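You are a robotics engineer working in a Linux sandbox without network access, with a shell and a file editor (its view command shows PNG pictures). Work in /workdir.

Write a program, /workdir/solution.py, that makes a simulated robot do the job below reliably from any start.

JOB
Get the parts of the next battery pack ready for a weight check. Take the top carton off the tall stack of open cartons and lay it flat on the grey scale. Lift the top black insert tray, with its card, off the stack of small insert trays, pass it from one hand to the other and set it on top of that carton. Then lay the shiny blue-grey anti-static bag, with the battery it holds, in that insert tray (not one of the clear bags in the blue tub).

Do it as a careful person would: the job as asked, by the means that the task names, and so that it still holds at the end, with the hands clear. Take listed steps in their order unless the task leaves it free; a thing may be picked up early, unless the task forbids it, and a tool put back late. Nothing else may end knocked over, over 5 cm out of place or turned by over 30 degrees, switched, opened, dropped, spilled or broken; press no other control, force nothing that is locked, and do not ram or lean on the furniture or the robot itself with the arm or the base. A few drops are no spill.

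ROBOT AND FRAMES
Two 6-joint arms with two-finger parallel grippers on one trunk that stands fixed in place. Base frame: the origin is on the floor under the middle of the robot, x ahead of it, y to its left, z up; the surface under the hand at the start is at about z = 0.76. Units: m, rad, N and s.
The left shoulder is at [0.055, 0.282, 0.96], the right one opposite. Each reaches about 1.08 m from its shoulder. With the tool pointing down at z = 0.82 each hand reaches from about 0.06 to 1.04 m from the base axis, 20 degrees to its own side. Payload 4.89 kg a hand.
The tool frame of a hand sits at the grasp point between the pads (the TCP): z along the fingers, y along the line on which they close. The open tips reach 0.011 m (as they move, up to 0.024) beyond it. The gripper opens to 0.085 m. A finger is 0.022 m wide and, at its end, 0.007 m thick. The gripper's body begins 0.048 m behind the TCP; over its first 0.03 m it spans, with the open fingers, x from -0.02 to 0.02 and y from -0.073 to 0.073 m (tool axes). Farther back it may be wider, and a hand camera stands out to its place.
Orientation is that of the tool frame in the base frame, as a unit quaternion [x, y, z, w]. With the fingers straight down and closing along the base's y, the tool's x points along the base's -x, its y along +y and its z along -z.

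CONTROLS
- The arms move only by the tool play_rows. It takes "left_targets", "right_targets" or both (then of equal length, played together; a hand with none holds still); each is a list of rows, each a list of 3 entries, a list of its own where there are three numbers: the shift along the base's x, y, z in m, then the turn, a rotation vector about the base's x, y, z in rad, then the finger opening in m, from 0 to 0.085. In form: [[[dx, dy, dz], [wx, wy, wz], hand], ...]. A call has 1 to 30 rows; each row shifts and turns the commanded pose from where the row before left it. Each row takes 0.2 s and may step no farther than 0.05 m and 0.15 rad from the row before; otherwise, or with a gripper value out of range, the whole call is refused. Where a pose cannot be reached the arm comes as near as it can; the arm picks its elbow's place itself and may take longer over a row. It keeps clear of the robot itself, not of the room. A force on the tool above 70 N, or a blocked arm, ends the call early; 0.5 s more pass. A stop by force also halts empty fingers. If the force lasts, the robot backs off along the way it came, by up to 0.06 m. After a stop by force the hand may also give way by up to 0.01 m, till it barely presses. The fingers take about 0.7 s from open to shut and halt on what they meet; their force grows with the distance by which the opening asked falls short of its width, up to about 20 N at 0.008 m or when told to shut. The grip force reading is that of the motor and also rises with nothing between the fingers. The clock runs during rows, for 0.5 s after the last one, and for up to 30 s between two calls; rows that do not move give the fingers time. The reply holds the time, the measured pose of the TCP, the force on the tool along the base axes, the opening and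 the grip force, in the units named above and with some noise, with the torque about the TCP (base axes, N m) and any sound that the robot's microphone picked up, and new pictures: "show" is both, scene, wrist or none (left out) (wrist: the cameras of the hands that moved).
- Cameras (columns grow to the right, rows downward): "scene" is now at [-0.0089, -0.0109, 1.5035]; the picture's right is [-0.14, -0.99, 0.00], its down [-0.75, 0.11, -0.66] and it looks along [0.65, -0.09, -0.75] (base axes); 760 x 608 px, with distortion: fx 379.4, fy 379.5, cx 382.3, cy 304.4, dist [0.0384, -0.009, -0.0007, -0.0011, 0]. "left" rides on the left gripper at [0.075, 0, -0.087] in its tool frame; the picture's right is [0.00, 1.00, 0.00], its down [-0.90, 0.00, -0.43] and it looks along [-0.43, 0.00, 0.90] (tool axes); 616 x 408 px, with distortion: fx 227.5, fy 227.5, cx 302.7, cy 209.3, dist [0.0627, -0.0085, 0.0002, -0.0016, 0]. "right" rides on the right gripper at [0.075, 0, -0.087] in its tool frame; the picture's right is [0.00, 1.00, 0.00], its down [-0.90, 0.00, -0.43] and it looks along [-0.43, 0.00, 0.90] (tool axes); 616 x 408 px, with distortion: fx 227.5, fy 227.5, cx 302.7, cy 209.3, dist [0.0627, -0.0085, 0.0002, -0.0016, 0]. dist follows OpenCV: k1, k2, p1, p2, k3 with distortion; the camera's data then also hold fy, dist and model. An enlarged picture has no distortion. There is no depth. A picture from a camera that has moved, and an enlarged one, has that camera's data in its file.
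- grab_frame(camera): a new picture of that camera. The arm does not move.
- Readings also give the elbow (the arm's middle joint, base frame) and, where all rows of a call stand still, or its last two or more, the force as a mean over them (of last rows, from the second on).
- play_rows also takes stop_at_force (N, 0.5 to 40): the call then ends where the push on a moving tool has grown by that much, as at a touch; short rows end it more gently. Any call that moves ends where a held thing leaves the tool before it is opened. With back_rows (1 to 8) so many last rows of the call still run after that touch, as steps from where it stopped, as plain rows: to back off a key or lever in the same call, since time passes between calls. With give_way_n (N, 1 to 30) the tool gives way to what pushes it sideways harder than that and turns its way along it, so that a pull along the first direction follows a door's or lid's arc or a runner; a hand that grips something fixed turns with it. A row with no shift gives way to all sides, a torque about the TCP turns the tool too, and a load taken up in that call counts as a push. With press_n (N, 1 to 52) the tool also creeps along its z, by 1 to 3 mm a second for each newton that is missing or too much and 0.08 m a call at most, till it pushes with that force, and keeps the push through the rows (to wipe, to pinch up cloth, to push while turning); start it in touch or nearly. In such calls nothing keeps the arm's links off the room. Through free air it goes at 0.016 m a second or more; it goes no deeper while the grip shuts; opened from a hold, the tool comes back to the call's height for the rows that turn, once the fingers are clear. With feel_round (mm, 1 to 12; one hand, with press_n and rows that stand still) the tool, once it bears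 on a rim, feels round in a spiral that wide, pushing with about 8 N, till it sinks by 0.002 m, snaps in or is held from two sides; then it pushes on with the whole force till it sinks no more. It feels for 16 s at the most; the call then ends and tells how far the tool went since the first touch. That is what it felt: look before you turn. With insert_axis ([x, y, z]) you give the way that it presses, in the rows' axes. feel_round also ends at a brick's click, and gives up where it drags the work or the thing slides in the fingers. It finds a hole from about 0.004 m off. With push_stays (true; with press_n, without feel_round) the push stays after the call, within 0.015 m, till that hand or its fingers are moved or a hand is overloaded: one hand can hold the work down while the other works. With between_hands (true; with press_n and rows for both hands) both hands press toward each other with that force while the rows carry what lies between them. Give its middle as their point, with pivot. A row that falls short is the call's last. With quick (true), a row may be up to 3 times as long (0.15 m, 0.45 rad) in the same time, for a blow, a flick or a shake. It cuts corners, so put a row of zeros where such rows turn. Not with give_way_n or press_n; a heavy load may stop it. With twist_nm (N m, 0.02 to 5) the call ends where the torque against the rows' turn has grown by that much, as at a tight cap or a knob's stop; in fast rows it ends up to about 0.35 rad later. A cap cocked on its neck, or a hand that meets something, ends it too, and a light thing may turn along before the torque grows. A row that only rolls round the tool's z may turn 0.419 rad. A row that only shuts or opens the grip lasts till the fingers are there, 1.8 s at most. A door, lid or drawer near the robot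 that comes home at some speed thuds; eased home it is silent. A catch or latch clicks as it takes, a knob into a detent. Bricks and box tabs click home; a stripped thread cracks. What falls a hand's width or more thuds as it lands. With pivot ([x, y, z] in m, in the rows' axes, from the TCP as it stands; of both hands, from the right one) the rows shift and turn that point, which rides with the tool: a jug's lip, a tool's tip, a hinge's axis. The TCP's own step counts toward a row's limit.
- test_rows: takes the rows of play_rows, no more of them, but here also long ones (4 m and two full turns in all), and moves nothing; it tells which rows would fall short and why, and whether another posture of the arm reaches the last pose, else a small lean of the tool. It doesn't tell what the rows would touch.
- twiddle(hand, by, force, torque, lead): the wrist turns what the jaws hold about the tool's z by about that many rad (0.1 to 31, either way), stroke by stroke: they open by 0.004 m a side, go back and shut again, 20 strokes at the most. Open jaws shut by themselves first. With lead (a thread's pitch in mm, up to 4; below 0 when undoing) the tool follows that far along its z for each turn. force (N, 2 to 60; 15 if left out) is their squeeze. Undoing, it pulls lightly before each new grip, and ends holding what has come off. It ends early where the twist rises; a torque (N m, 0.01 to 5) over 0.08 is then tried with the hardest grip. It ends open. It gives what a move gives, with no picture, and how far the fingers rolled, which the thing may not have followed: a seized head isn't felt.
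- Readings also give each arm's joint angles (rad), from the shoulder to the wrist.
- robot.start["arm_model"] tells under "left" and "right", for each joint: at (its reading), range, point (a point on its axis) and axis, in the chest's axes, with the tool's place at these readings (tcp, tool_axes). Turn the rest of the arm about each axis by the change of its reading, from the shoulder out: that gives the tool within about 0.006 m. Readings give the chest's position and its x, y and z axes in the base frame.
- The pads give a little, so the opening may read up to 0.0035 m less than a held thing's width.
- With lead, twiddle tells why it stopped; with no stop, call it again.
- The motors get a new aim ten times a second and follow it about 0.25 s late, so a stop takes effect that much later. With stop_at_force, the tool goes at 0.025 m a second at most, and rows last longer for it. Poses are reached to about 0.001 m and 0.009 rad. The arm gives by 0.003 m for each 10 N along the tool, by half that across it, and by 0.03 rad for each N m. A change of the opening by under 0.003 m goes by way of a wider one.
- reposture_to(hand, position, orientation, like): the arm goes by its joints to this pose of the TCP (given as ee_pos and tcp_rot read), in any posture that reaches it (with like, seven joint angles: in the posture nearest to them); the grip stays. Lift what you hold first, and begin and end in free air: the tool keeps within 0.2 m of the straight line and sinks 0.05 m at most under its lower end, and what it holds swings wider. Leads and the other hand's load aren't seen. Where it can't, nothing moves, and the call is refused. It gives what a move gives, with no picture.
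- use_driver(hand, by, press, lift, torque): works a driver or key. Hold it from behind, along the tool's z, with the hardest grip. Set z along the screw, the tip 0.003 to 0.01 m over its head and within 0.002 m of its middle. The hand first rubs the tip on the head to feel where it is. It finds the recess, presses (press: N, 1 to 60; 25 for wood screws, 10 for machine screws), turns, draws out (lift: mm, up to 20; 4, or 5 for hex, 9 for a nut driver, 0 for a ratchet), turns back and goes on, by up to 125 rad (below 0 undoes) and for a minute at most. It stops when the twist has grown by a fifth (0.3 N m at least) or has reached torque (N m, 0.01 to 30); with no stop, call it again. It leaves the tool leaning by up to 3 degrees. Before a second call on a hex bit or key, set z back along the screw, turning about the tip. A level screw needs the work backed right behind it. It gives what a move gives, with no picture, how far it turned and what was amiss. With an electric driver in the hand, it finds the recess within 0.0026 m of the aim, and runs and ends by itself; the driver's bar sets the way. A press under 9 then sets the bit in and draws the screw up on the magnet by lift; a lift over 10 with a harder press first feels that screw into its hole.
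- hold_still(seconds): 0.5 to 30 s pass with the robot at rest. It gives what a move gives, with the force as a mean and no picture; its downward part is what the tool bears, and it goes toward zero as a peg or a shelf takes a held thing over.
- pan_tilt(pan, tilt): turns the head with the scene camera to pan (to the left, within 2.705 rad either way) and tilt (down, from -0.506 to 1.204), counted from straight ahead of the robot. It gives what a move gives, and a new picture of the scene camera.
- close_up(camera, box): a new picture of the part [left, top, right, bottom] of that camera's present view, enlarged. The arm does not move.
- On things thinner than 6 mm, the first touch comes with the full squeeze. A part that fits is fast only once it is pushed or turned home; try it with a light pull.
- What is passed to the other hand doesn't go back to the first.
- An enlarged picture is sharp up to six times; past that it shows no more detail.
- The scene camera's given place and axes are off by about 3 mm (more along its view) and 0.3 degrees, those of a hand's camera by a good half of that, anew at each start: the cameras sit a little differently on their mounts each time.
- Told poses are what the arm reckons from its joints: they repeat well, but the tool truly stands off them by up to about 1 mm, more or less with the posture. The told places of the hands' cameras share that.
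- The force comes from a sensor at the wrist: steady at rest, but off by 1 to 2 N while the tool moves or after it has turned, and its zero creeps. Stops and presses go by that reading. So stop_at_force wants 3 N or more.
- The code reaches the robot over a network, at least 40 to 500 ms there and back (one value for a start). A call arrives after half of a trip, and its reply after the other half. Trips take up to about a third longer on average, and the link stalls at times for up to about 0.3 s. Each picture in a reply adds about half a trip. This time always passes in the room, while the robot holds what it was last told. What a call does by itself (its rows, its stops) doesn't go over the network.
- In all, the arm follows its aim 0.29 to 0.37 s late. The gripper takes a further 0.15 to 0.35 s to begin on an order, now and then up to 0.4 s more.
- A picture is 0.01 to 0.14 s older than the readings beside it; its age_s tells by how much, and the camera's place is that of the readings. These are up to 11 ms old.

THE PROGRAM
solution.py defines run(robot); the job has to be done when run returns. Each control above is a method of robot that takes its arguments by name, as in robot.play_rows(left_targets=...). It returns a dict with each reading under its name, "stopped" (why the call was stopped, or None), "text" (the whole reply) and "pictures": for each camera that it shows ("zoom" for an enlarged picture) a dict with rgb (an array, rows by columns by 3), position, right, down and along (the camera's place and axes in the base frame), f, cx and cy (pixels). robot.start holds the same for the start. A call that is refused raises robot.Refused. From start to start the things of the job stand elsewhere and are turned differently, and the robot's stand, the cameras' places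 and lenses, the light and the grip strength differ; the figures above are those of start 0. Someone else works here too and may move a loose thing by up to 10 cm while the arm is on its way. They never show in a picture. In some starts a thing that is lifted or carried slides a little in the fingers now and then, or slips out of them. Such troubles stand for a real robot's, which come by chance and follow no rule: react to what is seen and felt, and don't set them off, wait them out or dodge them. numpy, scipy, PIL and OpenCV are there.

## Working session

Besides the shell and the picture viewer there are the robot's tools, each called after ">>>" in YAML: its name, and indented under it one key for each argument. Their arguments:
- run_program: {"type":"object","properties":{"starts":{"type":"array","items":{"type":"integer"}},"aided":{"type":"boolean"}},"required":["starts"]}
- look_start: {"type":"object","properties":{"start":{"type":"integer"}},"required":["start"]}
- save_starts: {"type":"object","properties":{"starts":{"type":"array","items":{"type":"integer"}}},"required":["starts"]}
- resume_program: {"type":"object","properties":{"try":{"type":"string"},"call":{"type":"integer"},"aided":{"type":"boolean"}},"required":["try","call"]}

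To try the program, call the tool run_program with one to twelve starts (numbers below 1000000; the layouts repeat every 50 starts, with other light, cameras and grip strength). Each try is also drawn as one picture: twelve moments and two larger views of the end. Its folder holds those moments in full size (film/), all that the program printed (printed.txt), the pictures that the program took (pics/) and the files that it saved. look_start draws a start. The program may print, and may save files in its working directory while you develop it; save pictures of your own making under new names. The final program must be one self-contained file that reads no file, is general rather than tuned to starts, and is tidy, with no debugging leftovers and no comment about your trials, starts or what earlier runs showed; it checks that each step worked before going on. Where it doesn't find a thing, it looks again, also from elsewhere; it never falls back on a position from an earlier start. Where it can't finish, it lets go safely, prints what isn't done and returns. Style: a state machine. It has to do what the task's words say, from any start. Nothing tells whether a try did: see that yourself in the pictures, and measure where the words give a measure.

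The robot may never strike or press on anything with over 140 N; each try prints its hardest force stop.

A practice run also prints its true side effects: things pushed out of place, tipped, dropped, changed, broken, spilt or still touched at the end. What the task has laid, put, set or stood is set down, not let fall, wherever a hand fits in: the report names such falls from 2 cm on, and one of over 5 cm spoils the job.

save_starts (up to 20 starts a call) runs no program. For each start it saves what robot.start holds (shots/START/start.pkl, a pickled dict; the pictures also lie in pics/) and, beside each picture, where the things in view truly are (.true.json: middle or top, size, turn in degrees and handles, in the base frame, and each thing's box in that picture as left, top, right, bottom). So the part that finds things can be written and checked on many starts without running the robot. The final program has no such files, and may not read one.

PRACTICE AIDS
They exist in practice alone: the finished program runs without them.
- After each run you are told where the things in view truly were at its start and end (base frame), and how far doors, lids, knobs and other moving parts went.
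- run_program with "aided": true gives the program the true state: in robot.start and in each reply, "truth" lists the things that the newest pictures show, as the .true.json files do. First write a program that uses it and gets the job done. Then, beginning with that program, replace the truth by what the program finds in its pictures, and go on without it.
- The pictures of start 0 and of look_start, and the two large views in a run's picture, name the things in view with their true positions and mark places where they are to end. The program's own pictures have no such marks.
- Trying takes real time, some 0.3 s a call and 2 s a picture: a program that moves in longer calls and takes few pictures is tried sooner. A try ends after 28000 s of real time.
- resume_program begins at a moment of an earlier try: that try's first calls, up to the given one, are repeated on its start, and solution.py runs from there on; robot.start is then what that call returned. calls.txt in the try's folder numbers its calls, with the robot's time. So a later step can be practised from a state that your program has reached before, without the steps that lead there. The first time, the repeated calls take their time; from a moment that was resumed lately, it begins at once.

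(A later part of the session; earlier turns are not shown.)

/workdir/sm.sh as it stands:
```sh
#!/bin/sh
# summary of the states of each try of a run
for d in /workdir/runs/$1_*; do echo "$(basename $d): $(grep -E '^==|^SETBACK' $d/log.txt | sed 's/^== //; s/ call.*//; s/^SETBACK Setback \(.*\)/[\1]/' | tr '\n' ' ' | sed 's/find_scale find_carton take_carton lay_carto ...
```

>>> run_program:
  starts: [10,56,58,22,11,16,20,21,26,29]

```text
start 10: the program ran to its end; ended at 249 s after 134 calls; force stops 0; side effects: none; picture: runs/022_start10/film.png
truly, at the start (base frame, m): battery carton middle [0.81, 0.252, 0.954], turned -90.0 degrees; check scale middle [0.372, 0.024, 0.769], turned 152.0 degrees; insert tray middle [0.927, -0.157, 0.807], turned -94.0 degrees; front filled anti-static bag middle [0.766, -0.019, 0.764]; insert top [0.927, -0.155, 0.803], turned -94.0 degrees; battery carton middle [0.84, 0.275, 0.934], turned -88.0 degrees; battery carton middle [0.835, 0.259, 0.913], turned -90.0 degrees; battery carton middle [0.838, 0.271, 0.893], turned -97.0 degrees; battery carton middle [0.842, 0.275, 0.872], turned -101.0 degrees; battery carton middle [0.837, 0.28, 0.852], turned -105.0 degrees; tuck tongue middle [0.934, 0.252, 0.95], turned to 75.4 degrees (shut -20.0, open 90.0); battery carton middle [0.864, 0.287, 0.831], turned -106.0 degrees; battery carton middle [0.861, 0.289, 0.811], turned -105.0 degrees; check scale tare button middle [0.356, 0.104, 0.779], slid to -0.0 (shut 0.0, open 0.002); battery carton middle [0.85, 0.284, 0.791], turned -104.0 degrees; adhesive strip middle [0.791, -0.192, 0.762], its own corners [[0.764, -0.176, 0.762], [0.762, -0.206, 0.762], [0.818, -0.208, 0.762], [0.82, -0.178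, 0.762]], 100% lying open
truly, at the end (base frame, m): battery carton middle [0.375, 0.013, 0.788], turned -110.0 degrees; check scale middle [0.372, 0.024, 0.769], turned 152.0 degrees; insert tray middle [0.375, 0.013, 0.805], turned 160.0 degrees; front filled anti-static bag middle [0.367, 0.015, 0.807]; insert top [0.377, 0.012, 0.801], turned 160.0 degrees
truly, parts that move: tuck tongue turns from -20 (shut) to 90 (open) degrees: 75.4 at the start, 75.4 to 75.4 on the way, 75.4 at the end; check scale tare button slides from 0 (shut) to 2 (open) mm: -0 at the start, -0 to -0 on the way, -0 at the end; dust flap turns from 0 (shut) to 150 (open) degrees: 89.3 at the start, 89.3 to 89.3 on the way, 89.3 at the end; carton lid turns from 0 (shut) to 175 (open) degrees: 81.9 at the start, 81.9 to 81.9 on the way, 81.9 at the end; dust flap turns from 0 (shut) to 150 (open) degrees: 77 at the start, 77 to 77 on the way, 77 at the end; carton lid turns from 0 (shut) to 175 (open) degrees: 80.4 at the start, 80.4 to 80.4 on the way, 80.4 at the end; carton lid turns from 0 (shut) to 175 (open) degrees: 81.9 at the start, 81.9 to 82.3 on the way, 82.3 at the end; dust flap turns from 0 (shut) to 150 (open) degrees: 89.3 at the start, 79 to 89.3 on the way, 89.3 at the end
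Setback in take_tray: the right hand got no proper hold of the tray
The job is done.

start 56: the program ran to its end; ended at 210 s after 154 calls; force stops 0; side effects: bagged battery was pushed out of place; picture: runs/022_start56/film.png
truly, at the start (base frame, m): battery carton middle [0.76, 0.202, 0.954], turned -90.0 degrees; check scale middle [0.46, -0.309, 0.769], turned -151.0 degrees; insert tray middle [0.877, -0.207, 0.807], turned -94.0 degrees; front filled anti-static bag middle [0.716, -0.069, 0.764]; insert top [0.877, -0.205, 0.803], turned -94.0 degrees; battery carton middle [0.79, 0.225, 0.934], turned -88.0 degrees; battery carton middle [0.785, 0.209, 0.913], turned -90.0 degrees; battery carton middle [0.788, 0.22, 0.893], turned -97.0 degrees; battery carton middle [0.792, 0.224, 0.872], turned -101.0 degrees; battery carton middle [0.787, 0.23, 0.852], turned -105.0 degrees; dust flap middle [0.869, 0.256, 0.955], turned to 89.3 degrees (shut 0.0, open 150.0); tuck tongue middle [0.884, 0.202, 0.95], turned to 75.4 degrees (shut -20.0, open 90.0); adhesive strip middle [0.741, -0.242, 0.762], its own corners [[0.713, -0.226, 0.762], [0.712, -0.256, 0.762], [0.768, -0.258, 0.762], [0.769, -0.228, 0.762]], 100% lying open; battery carton middle [0.814, 0.237, 0.831], turned -106.0 degrees; check scale tare button middle [0.384, -0.28, 0.779], slid to -0.0 (shut 0.0, open 0.002); insert tray middle [0.753, -0.215, 0.767], turned -98.0 degrees
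truly, at the end (base frame, m): battery carton middle [0.482, -0.297, 0.788], turned -146.0 degrees; check scale middle [0.46, -0.309, 0.769], turned -151.0 degrees; insert tray middle [0.484, -0.3, 0.805], turned -56.0 degrees; front filled anti-static bag middle [0.477, -0.288, 0.806]; insert top [0.483, -0.298, 0.801], turned -56.0 degrees
truly, parts that move: dust flap turns from 0 (shut) to 150 (open) degrees: 89.3 at the start, 89.3 to 89.3 on the way, 89.3 at the end; tuck tongue turns from -20 (shut) to 90 (open) degrees: 75.4 at the start, 75.4 to 75.4 on the way, 75.4 at the end; check scale tare button slides from 0 (shut) to 2 (open) mm: -0 at the start, -0 to -0 on the way, -0 at the end; dust flap turns from 0 (shut) to 150 (open) degrees: 89.3 at the start, 89.3 to 89.3 on the way, 89.3 at the end; carton lid turns from 0 (shut) to 175 (open) degrees: 81.9 at the start, 81.9 to 81.9 on the way, 81.9 at the end; dust flap turns from 0 (shut) to 150 (open) degrees: 77 at the start, 77 to 77 on the way, 77 at the end; carton lid turns from 0 (shut) to 175 (open) degrees: 80.4 at the start, 80.4 to 80.4 on the way, 80.4 at the end; carton lid turns from 0 (shut) to 175 (open) degrees: 81.9 at the start, 81.9 to 82 on the way, 82 at the end
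The job is done.

start 58: the program ran to its end; ended at 210 s after 126 calls; force stops 0; side effects: none; picture: runs/022_start58/film.png
truly, at the start (base frame, m): battery carton middle [0.76, 0.302, 0.954], turned -90.0 degrees; check scale middle [0.393, 0.043, 0.769], turned -48.0 degrees; insert tray middle [0.877, -0.107, 0.807], turned -94.0 degrees; front filled anti-static bag middle [0.716, 0.031, 0.764]; insert top [0.877, -0.105, 0.803], turned -94.0 degrees; battery carton middle [0.79, 0.325, 0.934], turned -88.0 degrees; battery carton middle [0.785, 0.309, 0.913], turned -90.0 degrees; check scale tare button middle [0.382, -0.037, 0.779], slid to -0.0 (shut 0.0, open 0.002); battery carton middle [0.788, 0.321, 0.893], turned -97.0 degrees; battery carton middle [0.792, 0.325, 0.872], turned -101.0 degrees; battery carton middle [0.787, 0.33, 0.852], turned -105.0 degrees; tuck tongue middle [0.884, 0.302, 0.95], turned to 75.4 degrees (shut -20.0, open 90.0); battery carton middle [0.814, 0.337, 0.831], turned -106.0 degrees; battery carton middle [0.811, 0.339, 0.811], turned -105.0 degrees
truly, at the end (base frame, m): battery carton middle [0.413, 0.034, 0.788], turned -118.0 degrees; check scale middle [0.393, 0.043, 0.769], turned -48.0 degrees; insert tray middle [0.416, 0.032, 0.805], turned -29.0 degrees; front filled anti-static bag middle [0.404, 0.036, 0.807]; insert top [0.414, 0.033, 0.801], turned -29.0 degrees
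truly, parts that move: check scale tare button slides from 0 (shut) to 2 (open) mm: -0 at the start, -0 to -0 on the way, -0 at the end; tuck tongue turns from -20 (shut) to 90 (open) degrees: 75.4 at the start, 75.4 to 75.4 on the way, 75.4 at the end; dust flap turns from 0 (shut) to 150 (open) degrees: 89.3 at the start, 89.3 to 89.3 on the way, 89.3 at the end; carton lid turns from 0 (shut) to 175 (open) degrees: 81.9 at the start, 81.9 to 82.3 on the way, 82.3 at the end; dust flap turns from 0 (shut) to 150 (open) degrees: 77.2 at the start, 77.2 to 77.2 on the way, 77.2 at the end; dust flap turns from 0 (shut) to 150 (open) degrees: 77 at the start, 77 to 77 on the way, 77 at the end; dust flap turns from 0 (shut) to 150 (open) degrees: 89.3 at the start, 89.3 to 89.3 on the way, 89.3 at the end; dust flap turns from 0 (shut) to 150 (open) degrees: 89.3 at the start, 89.3 to 89.3 on the way, 89.3 at the end
The job is done.

start 22: the program ran to its end; ended at 219 s after 117 calls; force stops 0; side effects: none; picture: runs/022_start22/film.png
truly, at the start (base frame, m): battery carton middle [0.81, 0.302, 0.954], turned -90.0 degrees; check scale middle [0.401, -0.025, 0.769], turned -7.0 degrees; insert tray middle [0.927, -0.107, 0.807], turned -94.0 degrees; front filled anti-static bag middle [0.766, 0.031, 0.764]; insert top [0.927, -0.105, 0.803], turned -94.0 degrees; battery carton middle [0.84, 0.325, 0.934], turned -88.0 degrees; check scale tare button middle [0.445, -0.093, 0.779], slid to -0.0 (shut 0.0, open 0.002); battery carton middle [0.835, 0.309, 0.913], turned -90.0 degrees
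truly, at the end (base frame, m): battery carton middle [0.405, -0.029, 0.788], turned -78.0 degrees; check scale middle [0.401, -0.025, 0.769], turned -7.0 degrees; insert tray middle [0.403, -0.03, 0.805], turned -169.0 degrees; front filled anti-static bag middle [0.395, -0.029, 0.807]; insert top [0.405, -0.03, 0.801], turned -169.0 degrees
truly, parts that move: check scale tare button slides from 0 (shut) to 2 (open) mm: -0 at the start, -0 to -0 on the way, -0 at the end; dust flap turns from 0 (shut) to 150 (open) degrees: 89.3 at the start, 89.3 to 89.3 on the way, 89.3 at the end; carton lid turns from 0 (shut) to 175 (open) degrees: 81.9 at the start, 81.9 to 82.3 on the way, 82.3 at the end; dust flap turns from 0 (shut) to 150 (open) degrees: 77.2 at the start, 77.2 to 77.2 on the way, 77.2 at the end; tuck tongue turns from -20 (shut) to 90 (open) degrees: 75.4 at the start, 75.4 to 75.4 on the way, 75.4 at the end; dust flap turns from 0 (shut) to 150 (open) degrees: 77 at the start, 77 to 77 on the way, 77 at the end; dust flap turns from 0 (shut) to 150 (open) degrees: 89.3 at the start, 89.3 to 89.3 on the way, 89.3 at the end; dust flap turns from 0 (shut) to 150 (open) degrees: 89.3 at the start, 89.3 to 89.3 on the way, 89.3 at the end
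The job is done.

start 11: the program ran to its end; ended at 220 s after 120 calls; force stops 0; side effects: none; picture: runs/022_start11/film.png
truly, at the start (base frame, m): battery carton middle [0.76, 0.252, 0.954], turned -90.0 degrees; check scale middle [0.399, -0.069, 0.769], turned -136.0 degrees; insert tray middle [0.877, -0.157, 0.807], turned -94.0 degrees; front filled anti-static bag middle [0.716, -0.019, 0.764]; insert top [0.877, -0.155, 0.803], turned -94.0 degrees; battery carton middle [0.79, 0.275, 0.934], turned -88.0 degrees; battery carton middle [0.785, 0.259, 0.913], turned -90.0 degrees; battery carton middle [0.788, 0.271, 0.893], turned -97.0 degrees; battery carton middle [0.792, 0.275, 0.872], turned -101.0 degrees
truly, at the end (base frame, m): battery carton middle [0.404, -0.052, 0.788], turned -142.0 degrees; check scale middle [0.399, -0.069, 0.769], turned -136.0 degrees; insert tray middle [0.405, -0.053, 0.805], turned -52.0 degrees; front filled anti-static bag middle [0.397, -0.048, 0.807]; insert top [0.404, -0.051, 0.801], turned -52.0 degrees
truly, parts that move: dust flap turns from 0 (shut) to 150 (open) degrees: 89.3 at the start, 89.3 to 89.3 on the way, 89.3 at the end; carton lid turns from 0 (shut) to 175 (open) degrees: 81.9 at the start, 81.9 to 81.9 on the way, 81.9 at the end; tuck tongue turns from -20 (shut) to 90 (open) degrees: 75.4 at the start, 75.4 to 75.4 on the way, 75.4 at the end; dust flap turns from 0 (shut) to 150 (open) degrees: 77 at the start, 77 to 77 on the way, 77 at the end; carton lid turns from 0 (shut) to 175 (open) degrees: 80.4 at the start, 80.4 to 80.4 on the way, 80.4 at the end; carton lid turns from 0 (shut) to 175 (open) degrees: 81.9 at the start, 81.9 to 82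 on the way, 82 at the end; dust flap turns from 0 (shut) to 150 (open) degrees: 89.3 at the start, 79 to 89.3 on the way, 89.3 at the end; check scale tare button slides from 0 (shut) to 2 (open) mm: -0 at the start, -0 to -0 on the way, -0 at the end
The job is done.

start 16: the program ran to its end; ended at 252 s after 116 calls; force stops 0; side effects: none; picture: runs/022_start16/film.png
truly, at the start (base frame, m): battery carton middle [0.76, 0.252, 0.954], turned -90.0 degrees; check scale middle [0.493, -0.317, 0.769], turned 1.0 degrees; insert tray middle [0.877, -0.157, 0.807], turned -94.0 degrees; front filled anti-static bag middle [0.716, -0.019, 0.764]; insert top [0.877, -0.155, 0.803], turned -94.0 degrees; battery carton middle [0.79, 0.275, 0.934], turned -88.0 degrees
truly, at the end (base frame, m): battery carton middle [0.494, -0.318, 0.788], turned -74.0 degrees; check scale middle [0.493, -0.317, 0.769], turned 1.0 degrees; insert tray middle [0.491, -0.319, 0.805], turned -164.0 degrees; front filled anti-static bag middle [0.485, -0.317, 0.807]; insert top [0.493, -0.318, 0.801], turned -164.0 degrees
truly, parts that move: dust flap turns from 0 (shut) to 150 (open) degrees: 89.3 at the start, 89.3 to 89.3 on the way, 89.3 at the end; carton lid turns from 0 (shut) to 175 (open) degrees: 81.9 at the start, 81.9 to 81.9 on the way, 81.9 at the end; tuck tongue turns from -20 (shut) to 90 (open) degrees: 75.4 at the start, 75.4 to 75.4 on the way, 75.4 at the end; dust flap turns from 0 (shut) to 150 (open) degrees: 77 at the start, 77 to 77 on the way, 77 at the end; carton lid turns from 0 (shut) to 175 (open) degrees: 80.4 at the start, 80.4 to 80.4 on the way, 80.4 at the end; carton lid turns from 0 (shut) to 175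 (open) degrees: 81.9 at the start, 81.9 to 82.4 on the way, 82.4 at the end; dust flap turns from 0 (shut) to 150 (open) degrees: 89.3 at the start, 89.3 to 89.3 on the way, 89.3 at the end; check scale tare button slides from 0 (shut) to 2 (open) mm: -0 at the start, -0 to -0 on the way, -0 at the end
The job is done.

start 20: the program ran to its end; ended at 227 s after 126 calls; force stops 0; side effects: none; picture: runs/022_start20/film.png
truly, at the start (base frame, m): battery carton middle [0.81, 0.302, 0.954], turned -90.0 degrees; check scale middle [0.636, -0.35, 0.769], turned 90.0 degrees; insert tray middle [0.927, -0.107, 0.807], turned -94.0 degrees; front filled anti-static bag middle [0.766, 0.031, 0.764]; insert top [0.927, -0.105, 0.803], turned -94.0 degrees; battery carton middle [0.84, 0.325, 0.934], turned -88.0 degrees; battery carton middle [0.835, 0.309, 0.913], turned -90.0 degrees; battery carton middle [0.838, 0.321, 0.893], turned -97.0 degrees
truly, at the end (base frame, m): battery carton middle [0.645, -0.356, 0.793], turned -131.0 degrees; check scale middle [0.636, -0.35, 0.769], turned 90.0 degrees; insert tray middle [0.649, -0.102, 0.767], turned -97.0 degrees; front filled anti-static bag middle [0.766, 0.031, 0.764]; insert top [0.649, -0.1, 0.762], turned -97.0 degrees
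truly, parts that move: dust flap turns from 0 (shut) to 150 (open) degrees: 89.3 at the start, 89.3 to 89.3 on the way, 89.3 at the end; carton lid turns from 0 (shut) to 175 (open) degrees: 81.9 at the start, 71 to 82 on the way, 71 at the end; dust flap turns from 0 (shut) to 150 (open) degrees: 77.2 at the start, 77.2 to 77.2 on the way, 77.2 at the end; tuck tongue turns from -20 (shut) to 90 (open) degrees: 75.4 at the start, 75.4 to 75.4 on the way, 75.4 at the end; dust flap turns from 0 (shut) to 150 (open) degrees: 77 at the start, 77 to 77 on the way, 77 at the end; dust flap turns from 0 (shut) to 150 (open) degrees: 89.3 at the start, 87.4 to 89.3 on the way, 87.4 at the end; dust flap turns from 0 (shut) to 150 (open) degrees: 89.3 at the start, 89.3 to 89.3 on the way, 89.3 at the end; dust flap turns from 0 (shut) to 150 (open) degrees: 77.2 at the start, 77.2 to 77.2 on the way, 77.2 at the end
Setback in lay_carton: the hand's camera doesn't show the scale where the head saw it
Setback in set_tray: the left hand can't bring the tray to its place
Setback in set_tray: the left hand can't bring the tray to its place
Setback in set_tray: the left hand can't bring the tray to its place
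Setback in set_tray: the left hand can't bring the tray to its place
Setback in set_tray: the left hand can't bring the tray to its place
Setback in set_tray: the left hand can't bring the tray to its place
Setback in set_tray: the left hand can't bring the tray to its place
Not done: pass the top insert tray to the other hand and set it on the carton; lay the anti-static bag in the insert tray.

start 21: the program ran to its end; ended at 315 s after 140 calls; force stops 0; side effects: none; picture: runs/022_start21/film.png
truly, at the start (base frame, m): battery carton middle [0.76, 0.202, 0.954], turned -90.0 degrees; check scale middle [0.383, -0.404, 0.769], turned 105.0 degrees; insert tray middle [0.877, -0.207, 0.807], turned -94.0 degrees; front filled anti-static bag middle [0.716, -0.069, 0.764]; insert top [0.877, -0.205, 0.803], turned -94.0 degrees; check scale tare button middle [0.429, -0.338, 0.779], slid to -0.0 (shut 0.0, open 0.002); adhesive strip middle [0.741, -0.242, 0.762], its own corners [[0.713, -0.226, 0.762], [0.712, -0.256, 0.762], [0.768, -0.258, 0.762], [0.769, -0.228, 0.762]], 100% lying open; insert tray middle [0.753, -0.215, 0.767], turned -98.0 degrees; phone battery middle [0.762, -0.489, 0.821], turned 142.0 degrees; phone battery middle [0.79, -0.47, 0.825], turned -134.0 degrees; warranty card middle [0.756, -0.208, 0.763], its own corners [[0.783, -0.168, 0.763], [0.72, -0.176, 0.763], [0.73, -0.248, 0.763], [0.793, -0.239, 0.763]], 100% lying open; short battery middle [0.798, -0.454, 0.821], turned -126.0 degrees; phone battery middle [0.763, -0.49, 0.816], turned 145.0 degrees; short battery middle [0.801, -0.455, 0.816], turned -126.0 degrees; phone battery middle [0.763, -0.491, 0.812], turned 146.0 degrees; short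 battery middle [0.795, -0.453, 0.807], turned -120.0 degrees
truly, at the end (base frame, m): battery carton middle [0.386, -0.408, 0.788], turned -114.0 degrees; check scale middle [0.383, -0.404, 0.769], turned 105.0 degrees; insert tray middle [0.385, -0.406, 0.805], turned 155.0 degrees; front filled anti-static bag middle [0.376, -0.4, 0.808]; insert top [0.386, -0.407, 0.801], turned 155.0 degrees
truly, parts that move: check scale tare button slides from 0 (shut) to 2 (open) mm: -0 at the start, -0 to -0 on the way, -0 at the end; dust flap turns from 0 (shut) to 150 (open) degrees: 89.3 at the start, 89.3 to 89.3 on the way, 89.3 at the end; carton lid turns from 0 (shut) to 175 (open) degrees: 81.9 at the start, 81.9 to 81.9 on the way, 81.9 at the end; tuck tongue turns from -20 (shut) to 90 (open) degrees: 75.4 at the start, 75.4 to 75.4 on the way, 75.4 at the end; dust flap turns from 0 (shut) to 150 (open) degrees: 77 at the start, 77 to 77 on the way, 77 at the end; carton lid turns from 0 (shut) to 175 (open) degrees: 80.4 at the start, 80.4 to 80.4 on the way, 80.4 at the end; carton lid turns from 0 (shut) to 175 (open) degrees: 81.9 at the start, 81.9 to 82.1 on the way, 82.1 at the end; dust flap turns from 0 (shut) to 150 (open) degrees: 89.3 at the start, 89.3 to 89.3 on the way, 89.3 at the end
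Setback in take_tray: the right hand got no proper hold of the tray
Setback in take_tray: a finger has met something beside the rim
The job is done.

start 26: the program ran to its end; ended at 223 s after 121 calls; force stops 0; side effects: none; picture: runs/022_start26/film.png
truly, at the start (base frame, m): battery carton middle [0.81, 0.252, 0.954], turned -90.0 degrees; check scale middle [0.427, -0.383, 0.769], turned -38.0 degrees; insert tray middle [0.927, -0.157, 0.807], turned -94.0 degrees; front filled anti-static bag middle [0.766, -0.019, 0.764]; insert top [0.927, -0.155, 0.803], turned -94.0 degrees; phone battery middle [0.812, -0.439, 0.821], turned 142.0 degrees; phone battery middle [0.84, -0.42, 0.825], turned -134.0 degrees; short battery middle [0.849, -0.404, 0.821], turned -126.0 degrees; phone battery middle [0.813, -0.44, 0.816], turned 145.0 degrees; adhesive strip middle [0.791, -0.192, 0.762], its own corners [[0.764, -0.176, 0.762], [0.762, -0.206, 0.762], [0.818, -0.208, 0.762], [0.819, -0.178, 0.762]], 100% lying open; phone battery middle [0.813, -0.441, 0.812], turned 146.0 degrees; short battery middle [0.851, -0.405, 0.816], turned -126.0 degrees; phone battery middle [0.81, -0.443, 0.807], turned 150.0 degrees; short battery middle [0.845, -0.403, 0.807], turned -120.0 degrees; short battery middle [0.853, -0.406, 0.812], turned -125.0 degrees; insert tray middle [0.803, -0.165, 0.767], turned -98.0 degrees
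truly, at the end (base frame, m): battery carton middle [0.428, -0.385, 0.788], turned -101.0 degrees; check scale middle [0.427, -0.383, 0.769], turned -38.0 degrees; insert tray middle [0.426, -0.385, 0.805], turned -12.0 degrees; front filled anti-static bag middle [0.42, -0.386, 0.807]; insert top [0.424, -0.385, 0.801], turned -12.0 degrees
truly, parts that move: dust flap turns from 0 (shut) to 150 (open) degrees: 89.3 at the start, 89.3 to 89.3 on the way, 89.3 at the end; carton lid turns from 0 (shut) to 175 (open) degrees: 81.9 at the start, 81.9 to 81.9 on the way, 81.9 at the end; dust flap turns from 0 (shut) to 150 (open) degrees: 77.2 at the start, 77.2 to 77.2 on the way, 77.2 at the end; tuck tongue turns from -20 (shut) to 90 (open) degrees: 75.4 at the start, 75.4 to 75.4 on the way, 75.4 at the end; dust flap turns from 0 (shut) to 150 (open) degrees: 77 at the start, 77 to 77 on the way, 77 at the end; carton lid turns from 0 (shut) to 175 (open) degrees: 84.3 at the start, 84.3 to 84.3 on the way, 84.3 at the end; carton lid turns from 0 (shut) to 175 (open) degrees: 81.9 at the start, 81.9 to 82.4 on the way, 82.4 at the end; dust flap turns from 0 (shut) to 150 (open) degrees: 89.3 at the start, 89.3 to 89.3 on the way, 89.3 at the end
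The job is done.

start 29: the program ran to its end; ended at 207 s after 119 calls; force stops 0; side effects: none; picture: runs/022_start29/film.png
truly, at the start (base frame, m): battery carton middle [0.76, 0.252, 0.954], turned -90.0 degrees; check scale middle [0.541, -0.329, 0.769], turned 5.0 degrees; insert tray middle [0.877, -0.157, 0.807], turned -94.0 degrees; front filled anti-static bag middle [0.716, -0.019, 0.764]; insert top [0.877, -0.155, 0.803], turned -94.0 degrees; check scale tare button middle [0.598, -0.386, 0.779], slid to -0.0 (shut 0.0, open 0.002); battery carton middle [0.79, 0.275, 0.934], turned -88.0 degrees
truly, at the end (base frame, m): battery carton middle [0.545, -0.33, 0.788], turned -66.0 degrees; check scale middle [0.541, -0.329, 0.769], turned 5.0 degrees; insert tray middle [0.543, -0.332, 0.805], turned -157.0 degrees; front filled anti-static bag middle [0.534, -0.331, 0.807]; insert top [0.544, -0.331, 0.801], turned -157.0 degrees
truly, parts that move: check scale tare button slides from 0 (shut) to 2 (open) mm: -0 at the start, -0 to -0 on the way, -0 at the end; dust flap turns from 0 (shut) to 150 (open) degrees: 89.3 at the start, 89.3 to 89.3 on the way, 89.3 at the end; carton lid turns from 0 (shut) to 175 (open) degrees: 81.9 at the start, 81.9 to 81.9 on the way, 81.9 at the end; tuck tongue turns from -20 (shut) to 90 (open) degrees: 75.4 at the start, 75.4 to 75.4 on the way, 75.4 at the end; dust flap turns from 0 (shut) to 150 (open) degrees: 77 at the start, 77 to 77 on the way, 77 at the end; carton lid turns from 0 (shut) to 175 (open) degrees: 80.4 at the start, 80.4 to 80.4 on the way, 80.4 at the end; carton lid turns from 0 (shut) to 175 (open) degrees: 81.9 at the start, 81.9 to 82.4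 on the way, 82.4 at the end; dust flap turns from 0 (shut) to 150 (open) degrees: 89.3 at the start, 89.3 to 89.3 on the way, 89.3 at the end
The job is done.
```

```bash
cd /workdir && ./sm.sh 022; cut -c1-170 runs/022_start56/log.txt | grep -v '   pic' | head -150
```

```text
022_start10: CARTON find_tray take_tray [the right hand got no proper hold of the tray] recover TRAY BAG finish 
022_start11: CARTON TRAY BAG finish 
022_start16: CARTON TRAY BAG finish 
022_start20: find_scale find_carton take_carton lay_carton [the hand's camera doesn't show the scale where the head saw it] recover find_scale lay_carton check_carton find_tray take_tray pass_tray set_tray [the left hand can't bring the tray to its place] recover set_tray [the left hand can't bring the tray to its place] recover set_tray [the left hand can't bring the tray to its place] recover set_tray [the left hand can't bring the tray to its place] recover set_tray [the left hand can't bring the tray to its place] recover set_tray [the left hand can't bring the tray to its place] recover set_tray [the left hand can't bring the tray to its place] recover finish 
022_start21: CARTON find_tray take_tray [the right hand got no proper hold of the tray] recover find_tray take_tray [a finger has met something beside the rim] recover TRAY BAG finish 
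022_start22: CARTON TRAY BAG finish 
022_start26: CARTON TRAY BAG finish 
022_start29: CARTON TRAY BAG finish 
022_start56: CARTON TRAY BAG finish 
022_start58: CARTON TRAY BAG finish 
== find_scale call 0
1 3.2 l [0.5, 0.42, 1.4698] F [-0.4, 0.3, -1.4] w 0.0852 
2 6.2 r [0.4999, -0.4203, 1.4701] F [-0.1, -0.4, 0.2] w 0.0852 
      find SCALE 0.68 (0.4629 -0.3122 0.7780 y-150.4 t0.0) 0.38 (1.1031 -0.3338 0.7780 y-8.5 t0.0) 0.35 (1.1704 -0.3431 0.7780 y171.9 t0.0)
      fit SCALE 0.65 (0.4617 -0.3121 0.7780 y-150.4 t0.0)
      fit SCALE 0.32 (0.4691 -0.3140 0.7780 y-60.1 t0.0)
      fit SCALE 0.59 (0.4618 -0.3122 0.7780 y29.7 t0.0)
      fit SCALE 0.32 (0.4690 -0.3140 0.7780 y119.9 t0.0)
== find_carton call 4
      find CARTON 0.59 (0.7569 -0.7854 0.8437 y-10.8 t0.0) 0.55 (0.7529 0.2030 0.9697 y-1.1 t0.0) 0.47 (0.7683 -0.8715 0.9620 y-133.4 t0.0)
      fit CARTON 0.66 (0.7566 0.2006 0.9661 y0.7 t0.0)
== take_carton call 6
7 16.2 l* [0.5948, 0.2422, 1.1204] F [1.7, 1.1, 3.2] w 0.0852 
9 19.2 l [0.5947, 0.2423, 1.0556] F [1.7, 1.6, 3.1] w 0.0852 
      fit FINGER 0.64 [ 2.4 -0.4  0.2]
      find CARTON 0.51 (0.7592 0.2030 0.9657 y-0.3 t0.0)
12 23.1 l [0.6064, 0.2759, 1.0246] F [0.7, -0.1, 0.4] w 0.0852 
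      fit FINGER 0.65 [ 2.  -0.5  0.3]
      fit CARTON 0.34 (0.7575 0.2036 0.9657 y-0.4 t0.0)
      fit CARTON 0.42 (0.7591 0.2031 0.9656 y-0.3 t0.0)
      fit CARTON 0.42 (0.7591 0.2031 0.9656 y-0.3 t0.0)
   test left hand would fall short: row 4, 5, 6, 7, 8, 9 (row 4: the arm would meet the other arm; short by 0.084 m and 0.14 rad; no clear posture reaches the
   test left hand would fall short: row 5, 6, 7, 8, 9 (row 5: the arm would meet the other arm; short by 0.088 m and 0.14 rad; no clear posture reaches the la
   test left hand would fall short: row 4, 5, 6, 7, 8, 9 (row 4: the arm would meet the other arm; short by 0.07 m and 0.105 rad; no clear posture reaches the
   test left hand would fall short: row 5, 6, 7, 8, 9 (row 5: the arm would meet the other arm; short by 0.073 m and 0.105 rad; no clear posture reaches the l
   test left hand would fall short: row 4, 5, 6, 7, 8, 9 (row 4: the arm would meet the other arm; short by 0.088 m and 0.122 rad; no clear posture reaches th
   test left hand would fall short: row 5, 6, 7, 8, 9 (row 5: the arm would meet the other arm; short by 0.093 m and 0.14 rad; no clear posture reaches the la
   test left hand would fall short: row 4, 5, 6, 7, 8, 9 (row 4: the arm would meet the other arm; short by 0.055 m and 0.087 rad; no clear posture reaches th
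   test left hand would fall short: row 5, 6, 7, 8, 9 (row 5: the arm would meet the other arm; short by 0.059 m and 0.087 rad; no clear posture reaches the l
   test left hand would fall short: row 4, 5, 6, 7, 8, 9 (row 4: the arm would meet the other arm; short by 0.074 m and 0.105 rad; no clear posture reaches th
   test left hand would fall short: row 5, 6, 7, 8, 9 (row 5: the arm would meet the other arm; short by 0.078 m and 0.105 rad; no clear posture reaches the l
   test left hand would fall short: row 4, 5, 6, 7, 8, 9 (row 4: the arm would meet the other arm; short by 0.092 m and 0.14 rad; no clear posture reaches the
   test left hand would fall short: row 5, 6, 7, 8, 9 (row 5: the arm would meet the other arm; short by 0.098 m and 0.14 rad; no clear posture reaches the la
   test left hand would fall short: row 4, 5, 6, 7, 8, 9 (row 4: the arm would meet the other arm; short by 0.043 m and 0.052 rad; no clear posture reaches th
   test left hand would fall short: row 5, 6, 7, 8, 9 (row 5: the arm would meet the other arm; short by 0.046 m and 0.052 rad; no clear posture reaches the l
   test left hand would fall short: row 4, 5, 6, 7, 8, 9 (row 4: the arm would meet the other arm; short by 0.063 m and 0.087 rad; no clear posture reaches th
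   test left hand would fall short: row 5, 6, 7, 8, 9 (row 5: the arm would meet the other arm; short by 0.066 m and 0.087 rad; no clear posture reaches the l
   test left hand would fall short: row 4, 5, 6, 7, 8, 9 (row 4: the arm would meet the other arm; short by 0.081 m and 0.105 rad; no clear posture reaches th
   test left hand would fall short: row 5, 6, 7, 8, 9 (row 5: the arm would meet the other arm; short by 0.086 m and 0.122 rad; no clear posture reaches the l
   test left hand would fall short: row 4, 5, 6, 7, 8, 9 (row 4: the arm would meet the other arm; short by 0.029 m and 0.035 rad; no clear posture reaches th
   test left hand would fall short: row 5, 6, 7, 8, 9 (row 5: the arm would meet the other arm; short by 0.032 m and 0.035 rad; no clear posture reaches the l
   test left hand would fall short: row 4, 5, 6, 7, 8, 9 (row 4: the arm would meet the other arm; short by 0.049 m and 0.052 rad; no clear posture reaches th
   test left hand would fall short: row 5, 6, 7, 8, 9 (row 5: the arm would meet the other arm; short by 0.052 m and 0.052 rad; no clear posture reaches the l
   test left hand would fall short: row 4, 5, 6, 7, 8, 9 (row 4: the arm would meet the other arm; short by 0.067 m and 0.07 rad; no clear posture reaches the
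   test left hand would fall short: row 5, 6, 7, 8, 9 (row 5: the arm would meet the other arm; short by 0.071 m and 0.087 rad; no clear posture reaches the l
   test left hand would fall short: row 4, 5, 6, 7, 8, 9 (row 4: the arm would meet the other arm; short by 0.097 m and 0.105 rad; no clear posture reaches th
   test left hand would fall short: row 5, 6, 7, 8, 9 (row 5: the arm would meet the other arm; short by 0.103 m and 0.105 rad; no clear posture reaches the l
   test left hand would fall short: row 4, 5, 6, 7, 8, 9 (row 4: the arm would meet the other arm; short by 0.014 m and 0.017 rad; no clear posture reaches th
   test left hand would fall short: row 5, 6, 7, 8, 9 (row 5: the arm would meet the other arm; short by 0.018 m and 0.017 rad; no clear posture reaches the l
   test left hand would fall short: row 4, 5, 6, 7, 8, 9 (row 4: the arm would meet the other arm; short by 0.035 m and 0.035 rad; no clear posture reaches th
   test left hand would fall short: row 5, 6, 7, 8, 9 (row 5: the arm would meet the other arm; short by 0.038 m and 0.035 rad; no clear posture reaches the l
   test left hand would fall short: row 4, 5, 6, 7, 8, 9 (row 4: the arm would meet the other arm; short by 0.054 m and 0.052 rad; no clear posture reaches th
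   test left hand would fall short: row 5, 6, 7, 8, 9 (row 5: the arm would meet the other arm; short by 0.057 m and 0.07 rad; no clear posture reaches the la
   test left hand would fall short: row 4, 5, 6, 7, 8, 9 (row 4: the arm would meet the other arm; short by 0.083 m and 0.087 rad; no clear posture reaches th
   test left hand would fall short: row 5, 6, 7, 8, 9 (row 5: the arm would meet the other arm; short by 0.089 m and 0.087 rad; no clear posture reaches the l
   test left hand would fall short: row 5, 6, 7, 8, 9 (row 5: the arm would meet the other arm; short by 0.0 m and 0.227 rad; another posture of the arm reach
   test left hand would fall short: row 5, 6, 7, 8, 9 (row 5: the arm would meet the other arm; short by 0.003 m and 0.0 rad; another posture of the arm reach
   test left hand would fall short: row 4, 5, 6, 7, 8, 9 (row 4: the arm would meet the other arm; short by 0.02 m and 0.017 rad; no clear posture reaches the
   test left hand would fall short: row 5, 6, 7, 8, 9 (row 5: the arm would meet the other arm; short by 0.024 m and 0.017 rad; no clear posture reaches the l
54 29.9 l [0.6067, 0.2757, 0.9558] F [1.2, -0.2, 0.1] w 0.0452 
55 32.0 l [0.6564, 0.2561, 0.9553] F [0.6, -0.1, 0.5] w 0.0452 
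56 33.7 l [0.6563, 0.2561, 0.9553] F [0.6, -0.3, 0.2] w 0.0204 
57 35.1 l [0.6563, 0.2561, 0.9553] F [0.8, -0.2, 0.4] w 0.0204 
58 36.8 l [0.6563, 0.2563, 0.9756] F [0.4, -0.2, -0.6] w 0.0204 
59 39.3 l [0.5861, 0.0865, 0.9756] F [1.5, 0.0, 0.1] w 0.0204 
== lay_carton call 59
61 43.6 l [0.4704, -0.1894, 0.9045] F [0.8, -1.1, -1.4] w 0.0204 
      find SCALE 0.56 (0.4597 -0.3088 0.7780 y-150.6 t0.0)
      fit CARTON 0.60 (0.4852 -0.3066 0.8845 y-54.7 t14.6)
67 47.4 l [0.4686, -0.1861, 0.9045] F [1.1, -1.4, -1.4] w 0.0204 
68 49.7 l [0.4686, -0.1865, 0.8445] F [0.3, -1.6, 0.0] w 0.0204 
69 53.0 l [0.469, -0.1923, 0.842] F [0.6, -1.0, -0.9] w 0.0852 
70 56.6 l [0.4666, -0.167, 0.8092] F [0.5, -2.9, 0.9] w 0.0848 
71 58.3 l [0.4664, -0.1668, 0.91] F [0.2, -1.1, -1.2] w 0.0852 
== check_carton call 71
      fit FINGER 0.58 [ 2.1 -2.4  0.4]
      find CARTON 0.56 (0.4820 -0.2976 0.7984 y-55.8 t0.0)
      fit CARTON 0.56 (0.4815 -0.2963 0.7995 y-55.9 t0.6)
== find_tray call 73
74 62.7 l [0.4793, 0.1505, 1.0984] F [1.1, 0.4, 1.6] w 0.0852 
75 66.7 l* [0.5, 0.4205, 1.47] F [-0.6, -0.1, -1.2] w 0.0852 
77 68.9 l [0.5, 0.4191, 1.4703] F [-0.6, 0.5, -1.4] w 0.0852 
      find CARD 0.84 (0.5443 -0.5645 0.7880 y4.9 t0.0) 0.80 (0.8670 -0.1983 0.8220 y86.3 t0.0) 0.79 (0.7169 -0.1981 0.8052 y98.4 t0.0)
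79 74.9 r [0.8539, -0.177, 0.9424] F [0.1, 0.4, 0.6] w 0.0852 
      fit FINGER 0.63 [ 0.2 -0.4 -1.6]
      find TRAYS 0.74 (0.7544 -0.2131 0.7735 y-97.3 t0.1) 0.49 (0.8774 -0.2048 0.8144 y-93.7 t0.8)
== take_tray call 81
82 78.8 r [0.8282, -0.2617, 0.8656] F [0.4, 0.2, 0.1] w 0.0216 
83 80.5 r [0.8282, -0.2615, 0.8453] F [0.0, 0.4, 0.5] w 0.0216 
84 83.7 r [0.828, -0.2614, 0.8308] F [0.3, 0.2, -0.5] w 0.0216 
85 85.6 r [0.828, -0.2614, 0.8308] F [0.6, 0.3, 0.0] w 0.0048 
86 87.0 r [0.828, -0.2614, 0.8308] F [0.2, 0.0, -0.1] w 0.0048 
87 88.7 r [0.8281, -0.2614, 0.8523] F [0.0, -0.2, -1.1] w 0.0048 
      fit TRAY 0.18 (0.8773 -0.2058 0.8340 y-93.7 t1.6)
      fit TRAY 0.18 (0.8770 -0.2092 0.8349 y86.4 t0.6)
      fit TRAY 0.18 (0.8773 -0.2058 0.8340 y-93.7 t1.6)
      fit TRAY 0.18 (0.8770 -0.2092 0.8349 y86.4 t0.6)
== pass_tray call 89
      find CARTON 0.70 (0.4844 -0.3007 0.7984 y-55.5 t0.0)
92 92.3 r [0.828, -0.2614, 0.8543] F [0.4, -0.7, -1.1] w 0.0048 
93 96.7 r [0.5465, -0.1539, 0.8138] F [0.3, 0.1, -0.5] w 0.0048 
      fit TRAY 0.30 (0.5985 -0.1008 0.7969 y-96.6 t0.3)
      fit TRAY 0.31 (0.5980 -0.1044 0.7976 y83.3 t1.0)
      fit TRAY 0.31 (0.5980 -0.1044 0.7977 y83.3 t1.1)
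      fit TRAY 0.30 (0.5985 -0.1006 0.7977 y-96.6 t1.0)
96 98.9 r [0.5465, -0.154, 0.8136] F [0.2, -0.1, -0.3] w 0.0048 
97 104.0 l [0.5931, -0.0142, 0.8814] F [-2.5, -2.4, -6.2] w 0.0852 
      fit FINGER 0.66 [ 1.7 -0.7  0.9]
      find TRAYS 0.52 (0.5992 -0.0983 0.7955 y-96.4 t0.6) 0.34 (0.5874 -0.0831 0.8372 y-98.9 t6.8) 0.33 (0.6584 -0.0366 0.8625 y-3.4 t12.8)
      fit TRAY 0.30 (0.5985 -0.1009 0.7953 y-96.6 t1.1)
      fit TRAY 0.31 (0.5981 -0.1045 0.7965 y83.4 t0.2)
      fit TRAY 0.30 (0.5985 -0.1007 0.7961 y-96.6 t0.4)
      fit TRAY 0.31 (0.5981 -0.1044 0.7964 y83.4 t0.2)
102 109.4 l [0.5608, -0.0343, 0.8462] F [-1.9, -2.6, -6.0] w 0.0212 
103 111.1 l [0.5607, -0.0342, 0.8268] F [-2.3, -2.6, -6.0] w 0.0212 
104 114.3 l [0.5606, -0.0341, 0.8123] F [-0.2, -0.2, -0.3] w 0.0212 
105 116.2 l [0.5604, -0.0341, 0.8123] F [-0.8, -0.1, -0.2] w 0.0052 
106 117.5 l [0.5604, -0.0341, 0.8123] F [-0.8, 0.0, 0.0] w 0.0052 
107 119.2 r [0.5466, -0.1539, 0.8137] F [0.3, -0.3, -0.9] w 0.0208 
108 121.2 r [0.5466, -0.1529, 0.8431] F [0.4, -0.2, -1.4] w 0.0208 
109 122.7 r [0.5389, -0.2119, 0.894] F [-0.2, 0.1, -0.4] w 0.0208 
== set_tray call 109
110 127.5 r [0.5014, -0.419, 1.4712] F [-0.2, -0.8, -0.1] w 0.0852 
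      find CARTON 0.68 (0.4844 -0.3007 0.7984 y-55.5 t0.0)
      fit TRAY 0.28 (0.5991 -0.0977 0.7962 y-96.3 t0.6)
      fit TRAY 0.27 (0.5987 -0.1016 0.7960 y83.7 t0.5)
      fit TRAY 0.28 (0.5991 -0.0977 0.7962 y-96.3 t0.6)
      fit TRAY 0.27 (0.5987 -0.1016 0.7960 y83.7 t0.5)
116 131.7 l [0.5604, -0.0341, 0.8285] F [0.2, -0.1, -1.3] w 0.0048 
117 135.0 l [0.4107, -0.2733, 0.8524] F [1.0, 1.5, 1.8] w 0.0048 
      fit TRAY 0.23 (0.4815 -0.2965 0.8346 y-55.8 t0.8)
      fit TRAY 0.23 (0.4838 -0.2998 0.8345 y124.2 t0.8)
      fit TRAY 0.23 (0.4838 -0.2997 0.8346 y124.2 t0.8)
      fit TRAY 0.23 (0.4815 -0.2965 0.8346 y-55.8 t0.8)
120 137.3 l [0.4106, -0.2729, 0.8532] F [1.1, 1.3, 1.5] w 0.0048 
      find CARTON 0.47 (0.4815 -0.2972 0.7984 y-55.8 t0.0)
121 141.5 l [0.4107, -0.273, 0.8324] F [0.0, -0.2, 0.4] w 0.0048 
122 143.2 l [0.4107, -0.273, 0.8324] F [0.0, -0.2, 0.4] w 0.0208 
123 145.1 l [0.4105, -0.273, 0.8772] F [0.2, -0.3, -0.3] w 0.0208 
== check_tray call 123
124 148.7 l [0.4953, -0.3175, 0.9134] F [-0.1, 0.2, 0.4] w 0.0852 
      fit FINGER 0.69 [ 2.1 -0.8  0.4]
      find TRAYS 0.59 (0.4824 -0.2978 0.8139 y124.0 t0.8)
== find_bag call 126
127 156.2 l [0.4996, 0.4187, 1.4724] F [0.5, 1.7, 2.9] w 0.0852 
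      mouth (0.6682 -0.0739 0.7600 y-175.8 t0.0)
129 162.5 r [0.7502, -0.0663, 0.8545] F [0.5, -1.0, 0.1] w 0.0852 
      fit FINGER 0.61 [ 1.2  0.3 -1.9]
      mouth (0.6637 -0.0735 0.7600 y-174.4 t0.0)
== take_bag call 131
```

View /workdir/runs/022_start56/film.png

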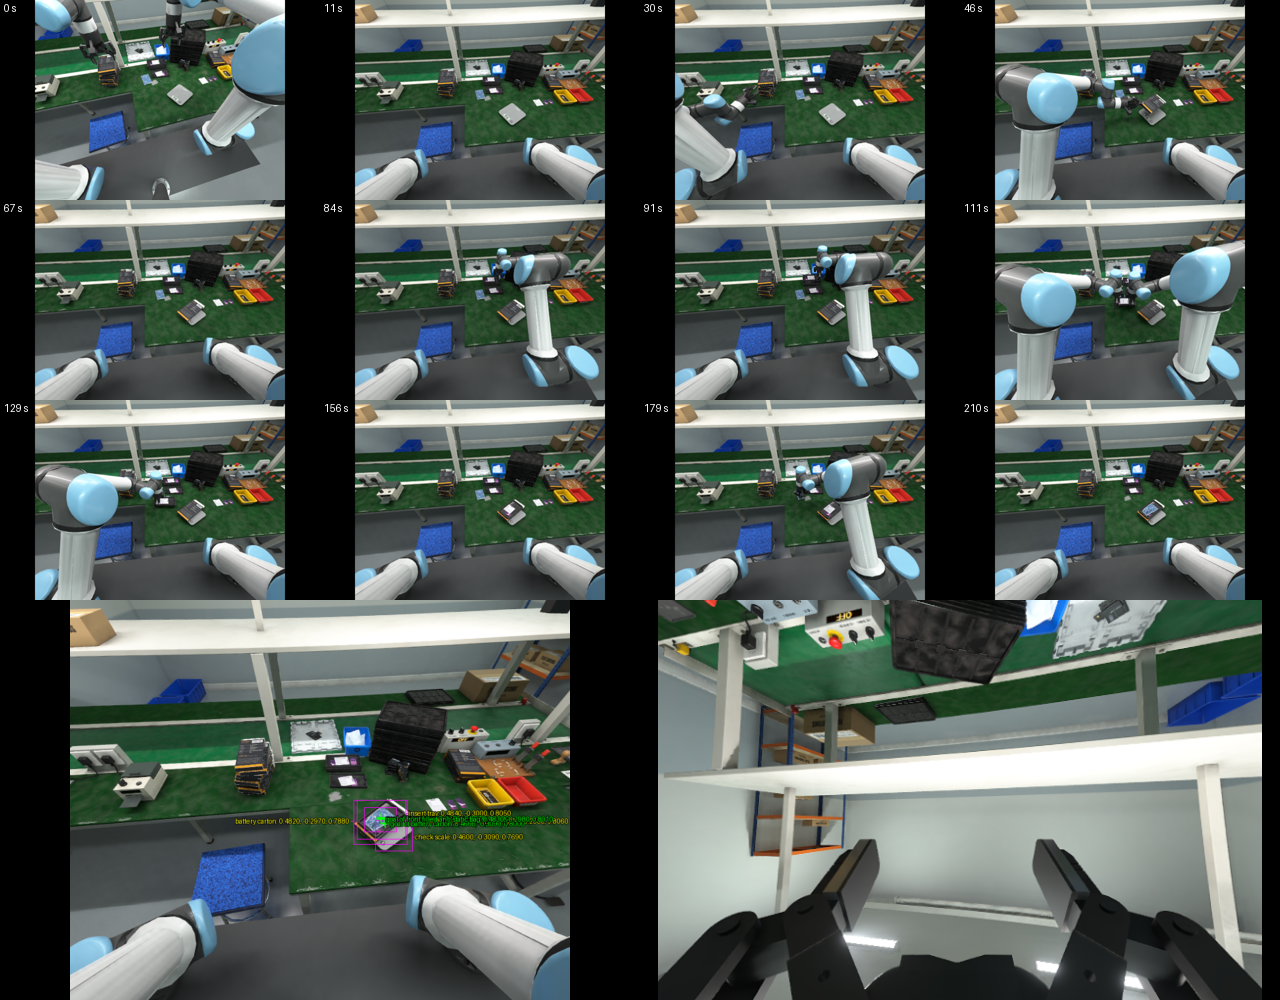

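```bash
cd /workdir && cut -c1-170 runs/022_start56/log.txt | sed -n '/== find_bag/,$p'; ls runs/022_start56 runs/022_start56/film; cat pk.py; python3 pk.py 2 616 runs/022_start56/*bag_right.pkl
```

```text
== find_bag call 126
127 156.2 l [0.4996, 0.4187, 1.4724] F [0.5, 1.7, 2.9] w 0.0852 
   pic 24 scene
      mouth (0.6682 -0.0739 0.7600 y-175.8 t0.0)
129 162.5 r [0.7502, -0.0663, 0.8545] F [0.5, -1.0, 0.1] w 0.0852 
   pic 25 right
      fit FINGER 0.61 [ 1.2  0.3 -1.9]
      mouth (0.6637 -0.0735 0.7600 y-174.4 t0.0)
== take_bag call 131
132 165.4 r [0.6653, -0.0721, 0.8212] F [0.2, -1.1, -0.8] w 0.0852 
   pic 26 right
      fit FINGER 0.66 [ 1.  -0.2 -1.4]
      mouth (0.6645 -0.0739 0.7600 y-174.7 t0.0)
135 167.9 r [0.6649, -0.0722, 0.8111] F [0.0, -0.8, 0.0] w 0.0504 
136 169.7 r [0.6652, -0.0722, 0.7913] F [0.1, -0.4, 0.3] w 0.0504 
137 172.3 r [0.6652, -0.0717, 0.782] F [-0.1, 0.0, 0.6] w 0.0504 STOP stopped in row 10 (right hand): the force on the tool changed by as much as was asked; the
139 179.5 r [0.6663, -0.0725, 0.785] F [3.1, -2.0, 6.6] w 0.0064 
140 180.8 r [0.6663, -0.0725, 0.785] F [3.1, -1.7, 6.8] w 0.0064 
141 182.5 r [0.6641, -0.0746, 0.7962] F [0.3, 0.4, -1.7] w 0.0016 
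142 186.5 r [0.6882, -0.0715, 0.894] F [0.2, 0.3, -1.8] w 0.0016 
== lay_bag call 142
144 188.0 r [0.6881, -0.0715, 0.9077] F [-0.4, -0.1, -1.4] w 0.0016 
145 192.2 r [0.467, -0.276, 0.9478] F [0.4, -0.1, -0.8] w 0.0016 
   pic 27 right
      find TRAY 0.54 (0.4800 -0.2925 0.8139 y124.6 t0.0)
      fit TRAY 0.54 (0.4800 -0.2925 0.8139 y124.6 t0.0)
      fit TRAY 0.49 (0.4773 -0.2888 0.8139 y-56.0 t0.0)
      fit TRAY 0.54 (0.4800 -0.2925 0.8139 y124.6 t0.0)
148 198.0 r [0.4501, -0.2506, 0.8312] F [1.0, 0.0, 0.3] w 0.0016 
149 199.9 r [0.45, -0.2506, 0.8313] F [0.3, 0.3, 0.1] w 0.0404 
150 202.1 r [0.4501, -0.2506, 0.8809] F [-0.4, 0.3, -1.3] w 0.0404 
== check_bag call 150
151 204.6 r [0.4945, -0.314, 0.927] F [-0.3, -0.5, -1.0] w 0.0852 
   pic 28 right
      fit FINGER 0.72 [ 1.2  0.4 -1. ]
== finish call 153
154 209.5 r [0.5001, -0.4209, 1.4702] F [-0.1, 0.2, -0.2] w 0.0852 
runs/022_start56:
01_find_scale_scene.pkl
02_find_scale_zoom.pkl
03_find_carton_scene.pkl
04_find_carton_zoom.pkl
05_take_carton_left.pkl
06_take_carton_left.pkl
07_lay_carton_left.pkl
08_lay_carton_scene.pkl
09_lay_carton_zoom.pkl
10_check_carton_left.pkl
11_find_tray_scene.pkl
12_find_tray_right.pkl
13_take_tray_right.pkl
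14_pass_tray_scene.pkl
15_pass_tray_zoom.pkl
16_pass_tray_right.pkl
17_pass_tray_left.pkl
18_pass_tray_right.pkl
19_set_tray_scene.pkl
20_set_tray_zoom.pkl
21_set_tray_left.pkl
22_set_tray_left.pkl
23_check_tray_left.pkl
24_find_bag_scene.pkl
25_find_bag_right.pkl
26_take_bag_right.pkl
27_lay_bag_right.pkl
28_check_bag_right.pkl
calls.txt
film
film.png
log.txt
pics
printed.txt
solution.py

runs/022_start56/film:
00_0s.png
01_11s.png
02_30s.png
03_46s.png
04_67s.png
05_84s.png
06_91s.png
07_111s.png
08_129s.png
09_156s.png
10_179s.png
11_210s.png
import sys,pickle,cv2,numpy as np,glob
def load(f):
    d=pickle.load(open(f,'rb'));d['pic']['rgb']=cv2.imdecode(d['pic']['png'],1);return d
def montage(ims,cols,w,out,labels=None):
    h=max(int(im.shape[0]*w/im.shape[1]) for im in ims)
    rows=(len(ims)+cols-1)//cols;M=np.zeros((rows*h,cols*w,3),np.uint8)
    for i,im in enumerate(ims):
        if im.ndim==2: im=np.dstack([im]*3)
        hh=int(im.shape[0]*w/im.shape[1]);r=cv2.resize(np.clip(im,0,255).astype(np.uint8),(w,hh),interpolation=cv2.INTER_AREA if w<im.shape[1] else cv2.INTER_CUBIC)
        if labels:cv2.putText(r,labels[i],(4,14),0,.45,(255,255,0),1,cv2.LINE_AA)
        M[i//cols*h:i//cols*h+hh,i%cols*w:(i%cols+1)*w]=r
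    cv2.imwrite(out,M[...,::-1])
if __name__=='__main__':
    fs=sys.argv[3:]
    montage([load(f)['pic']['rgb'] for f in fs],int(sys.argv[1]),int(sys.argv[2]),'v/m.png',[f.split('runs/')[-1][:-4] for f in fs])
```

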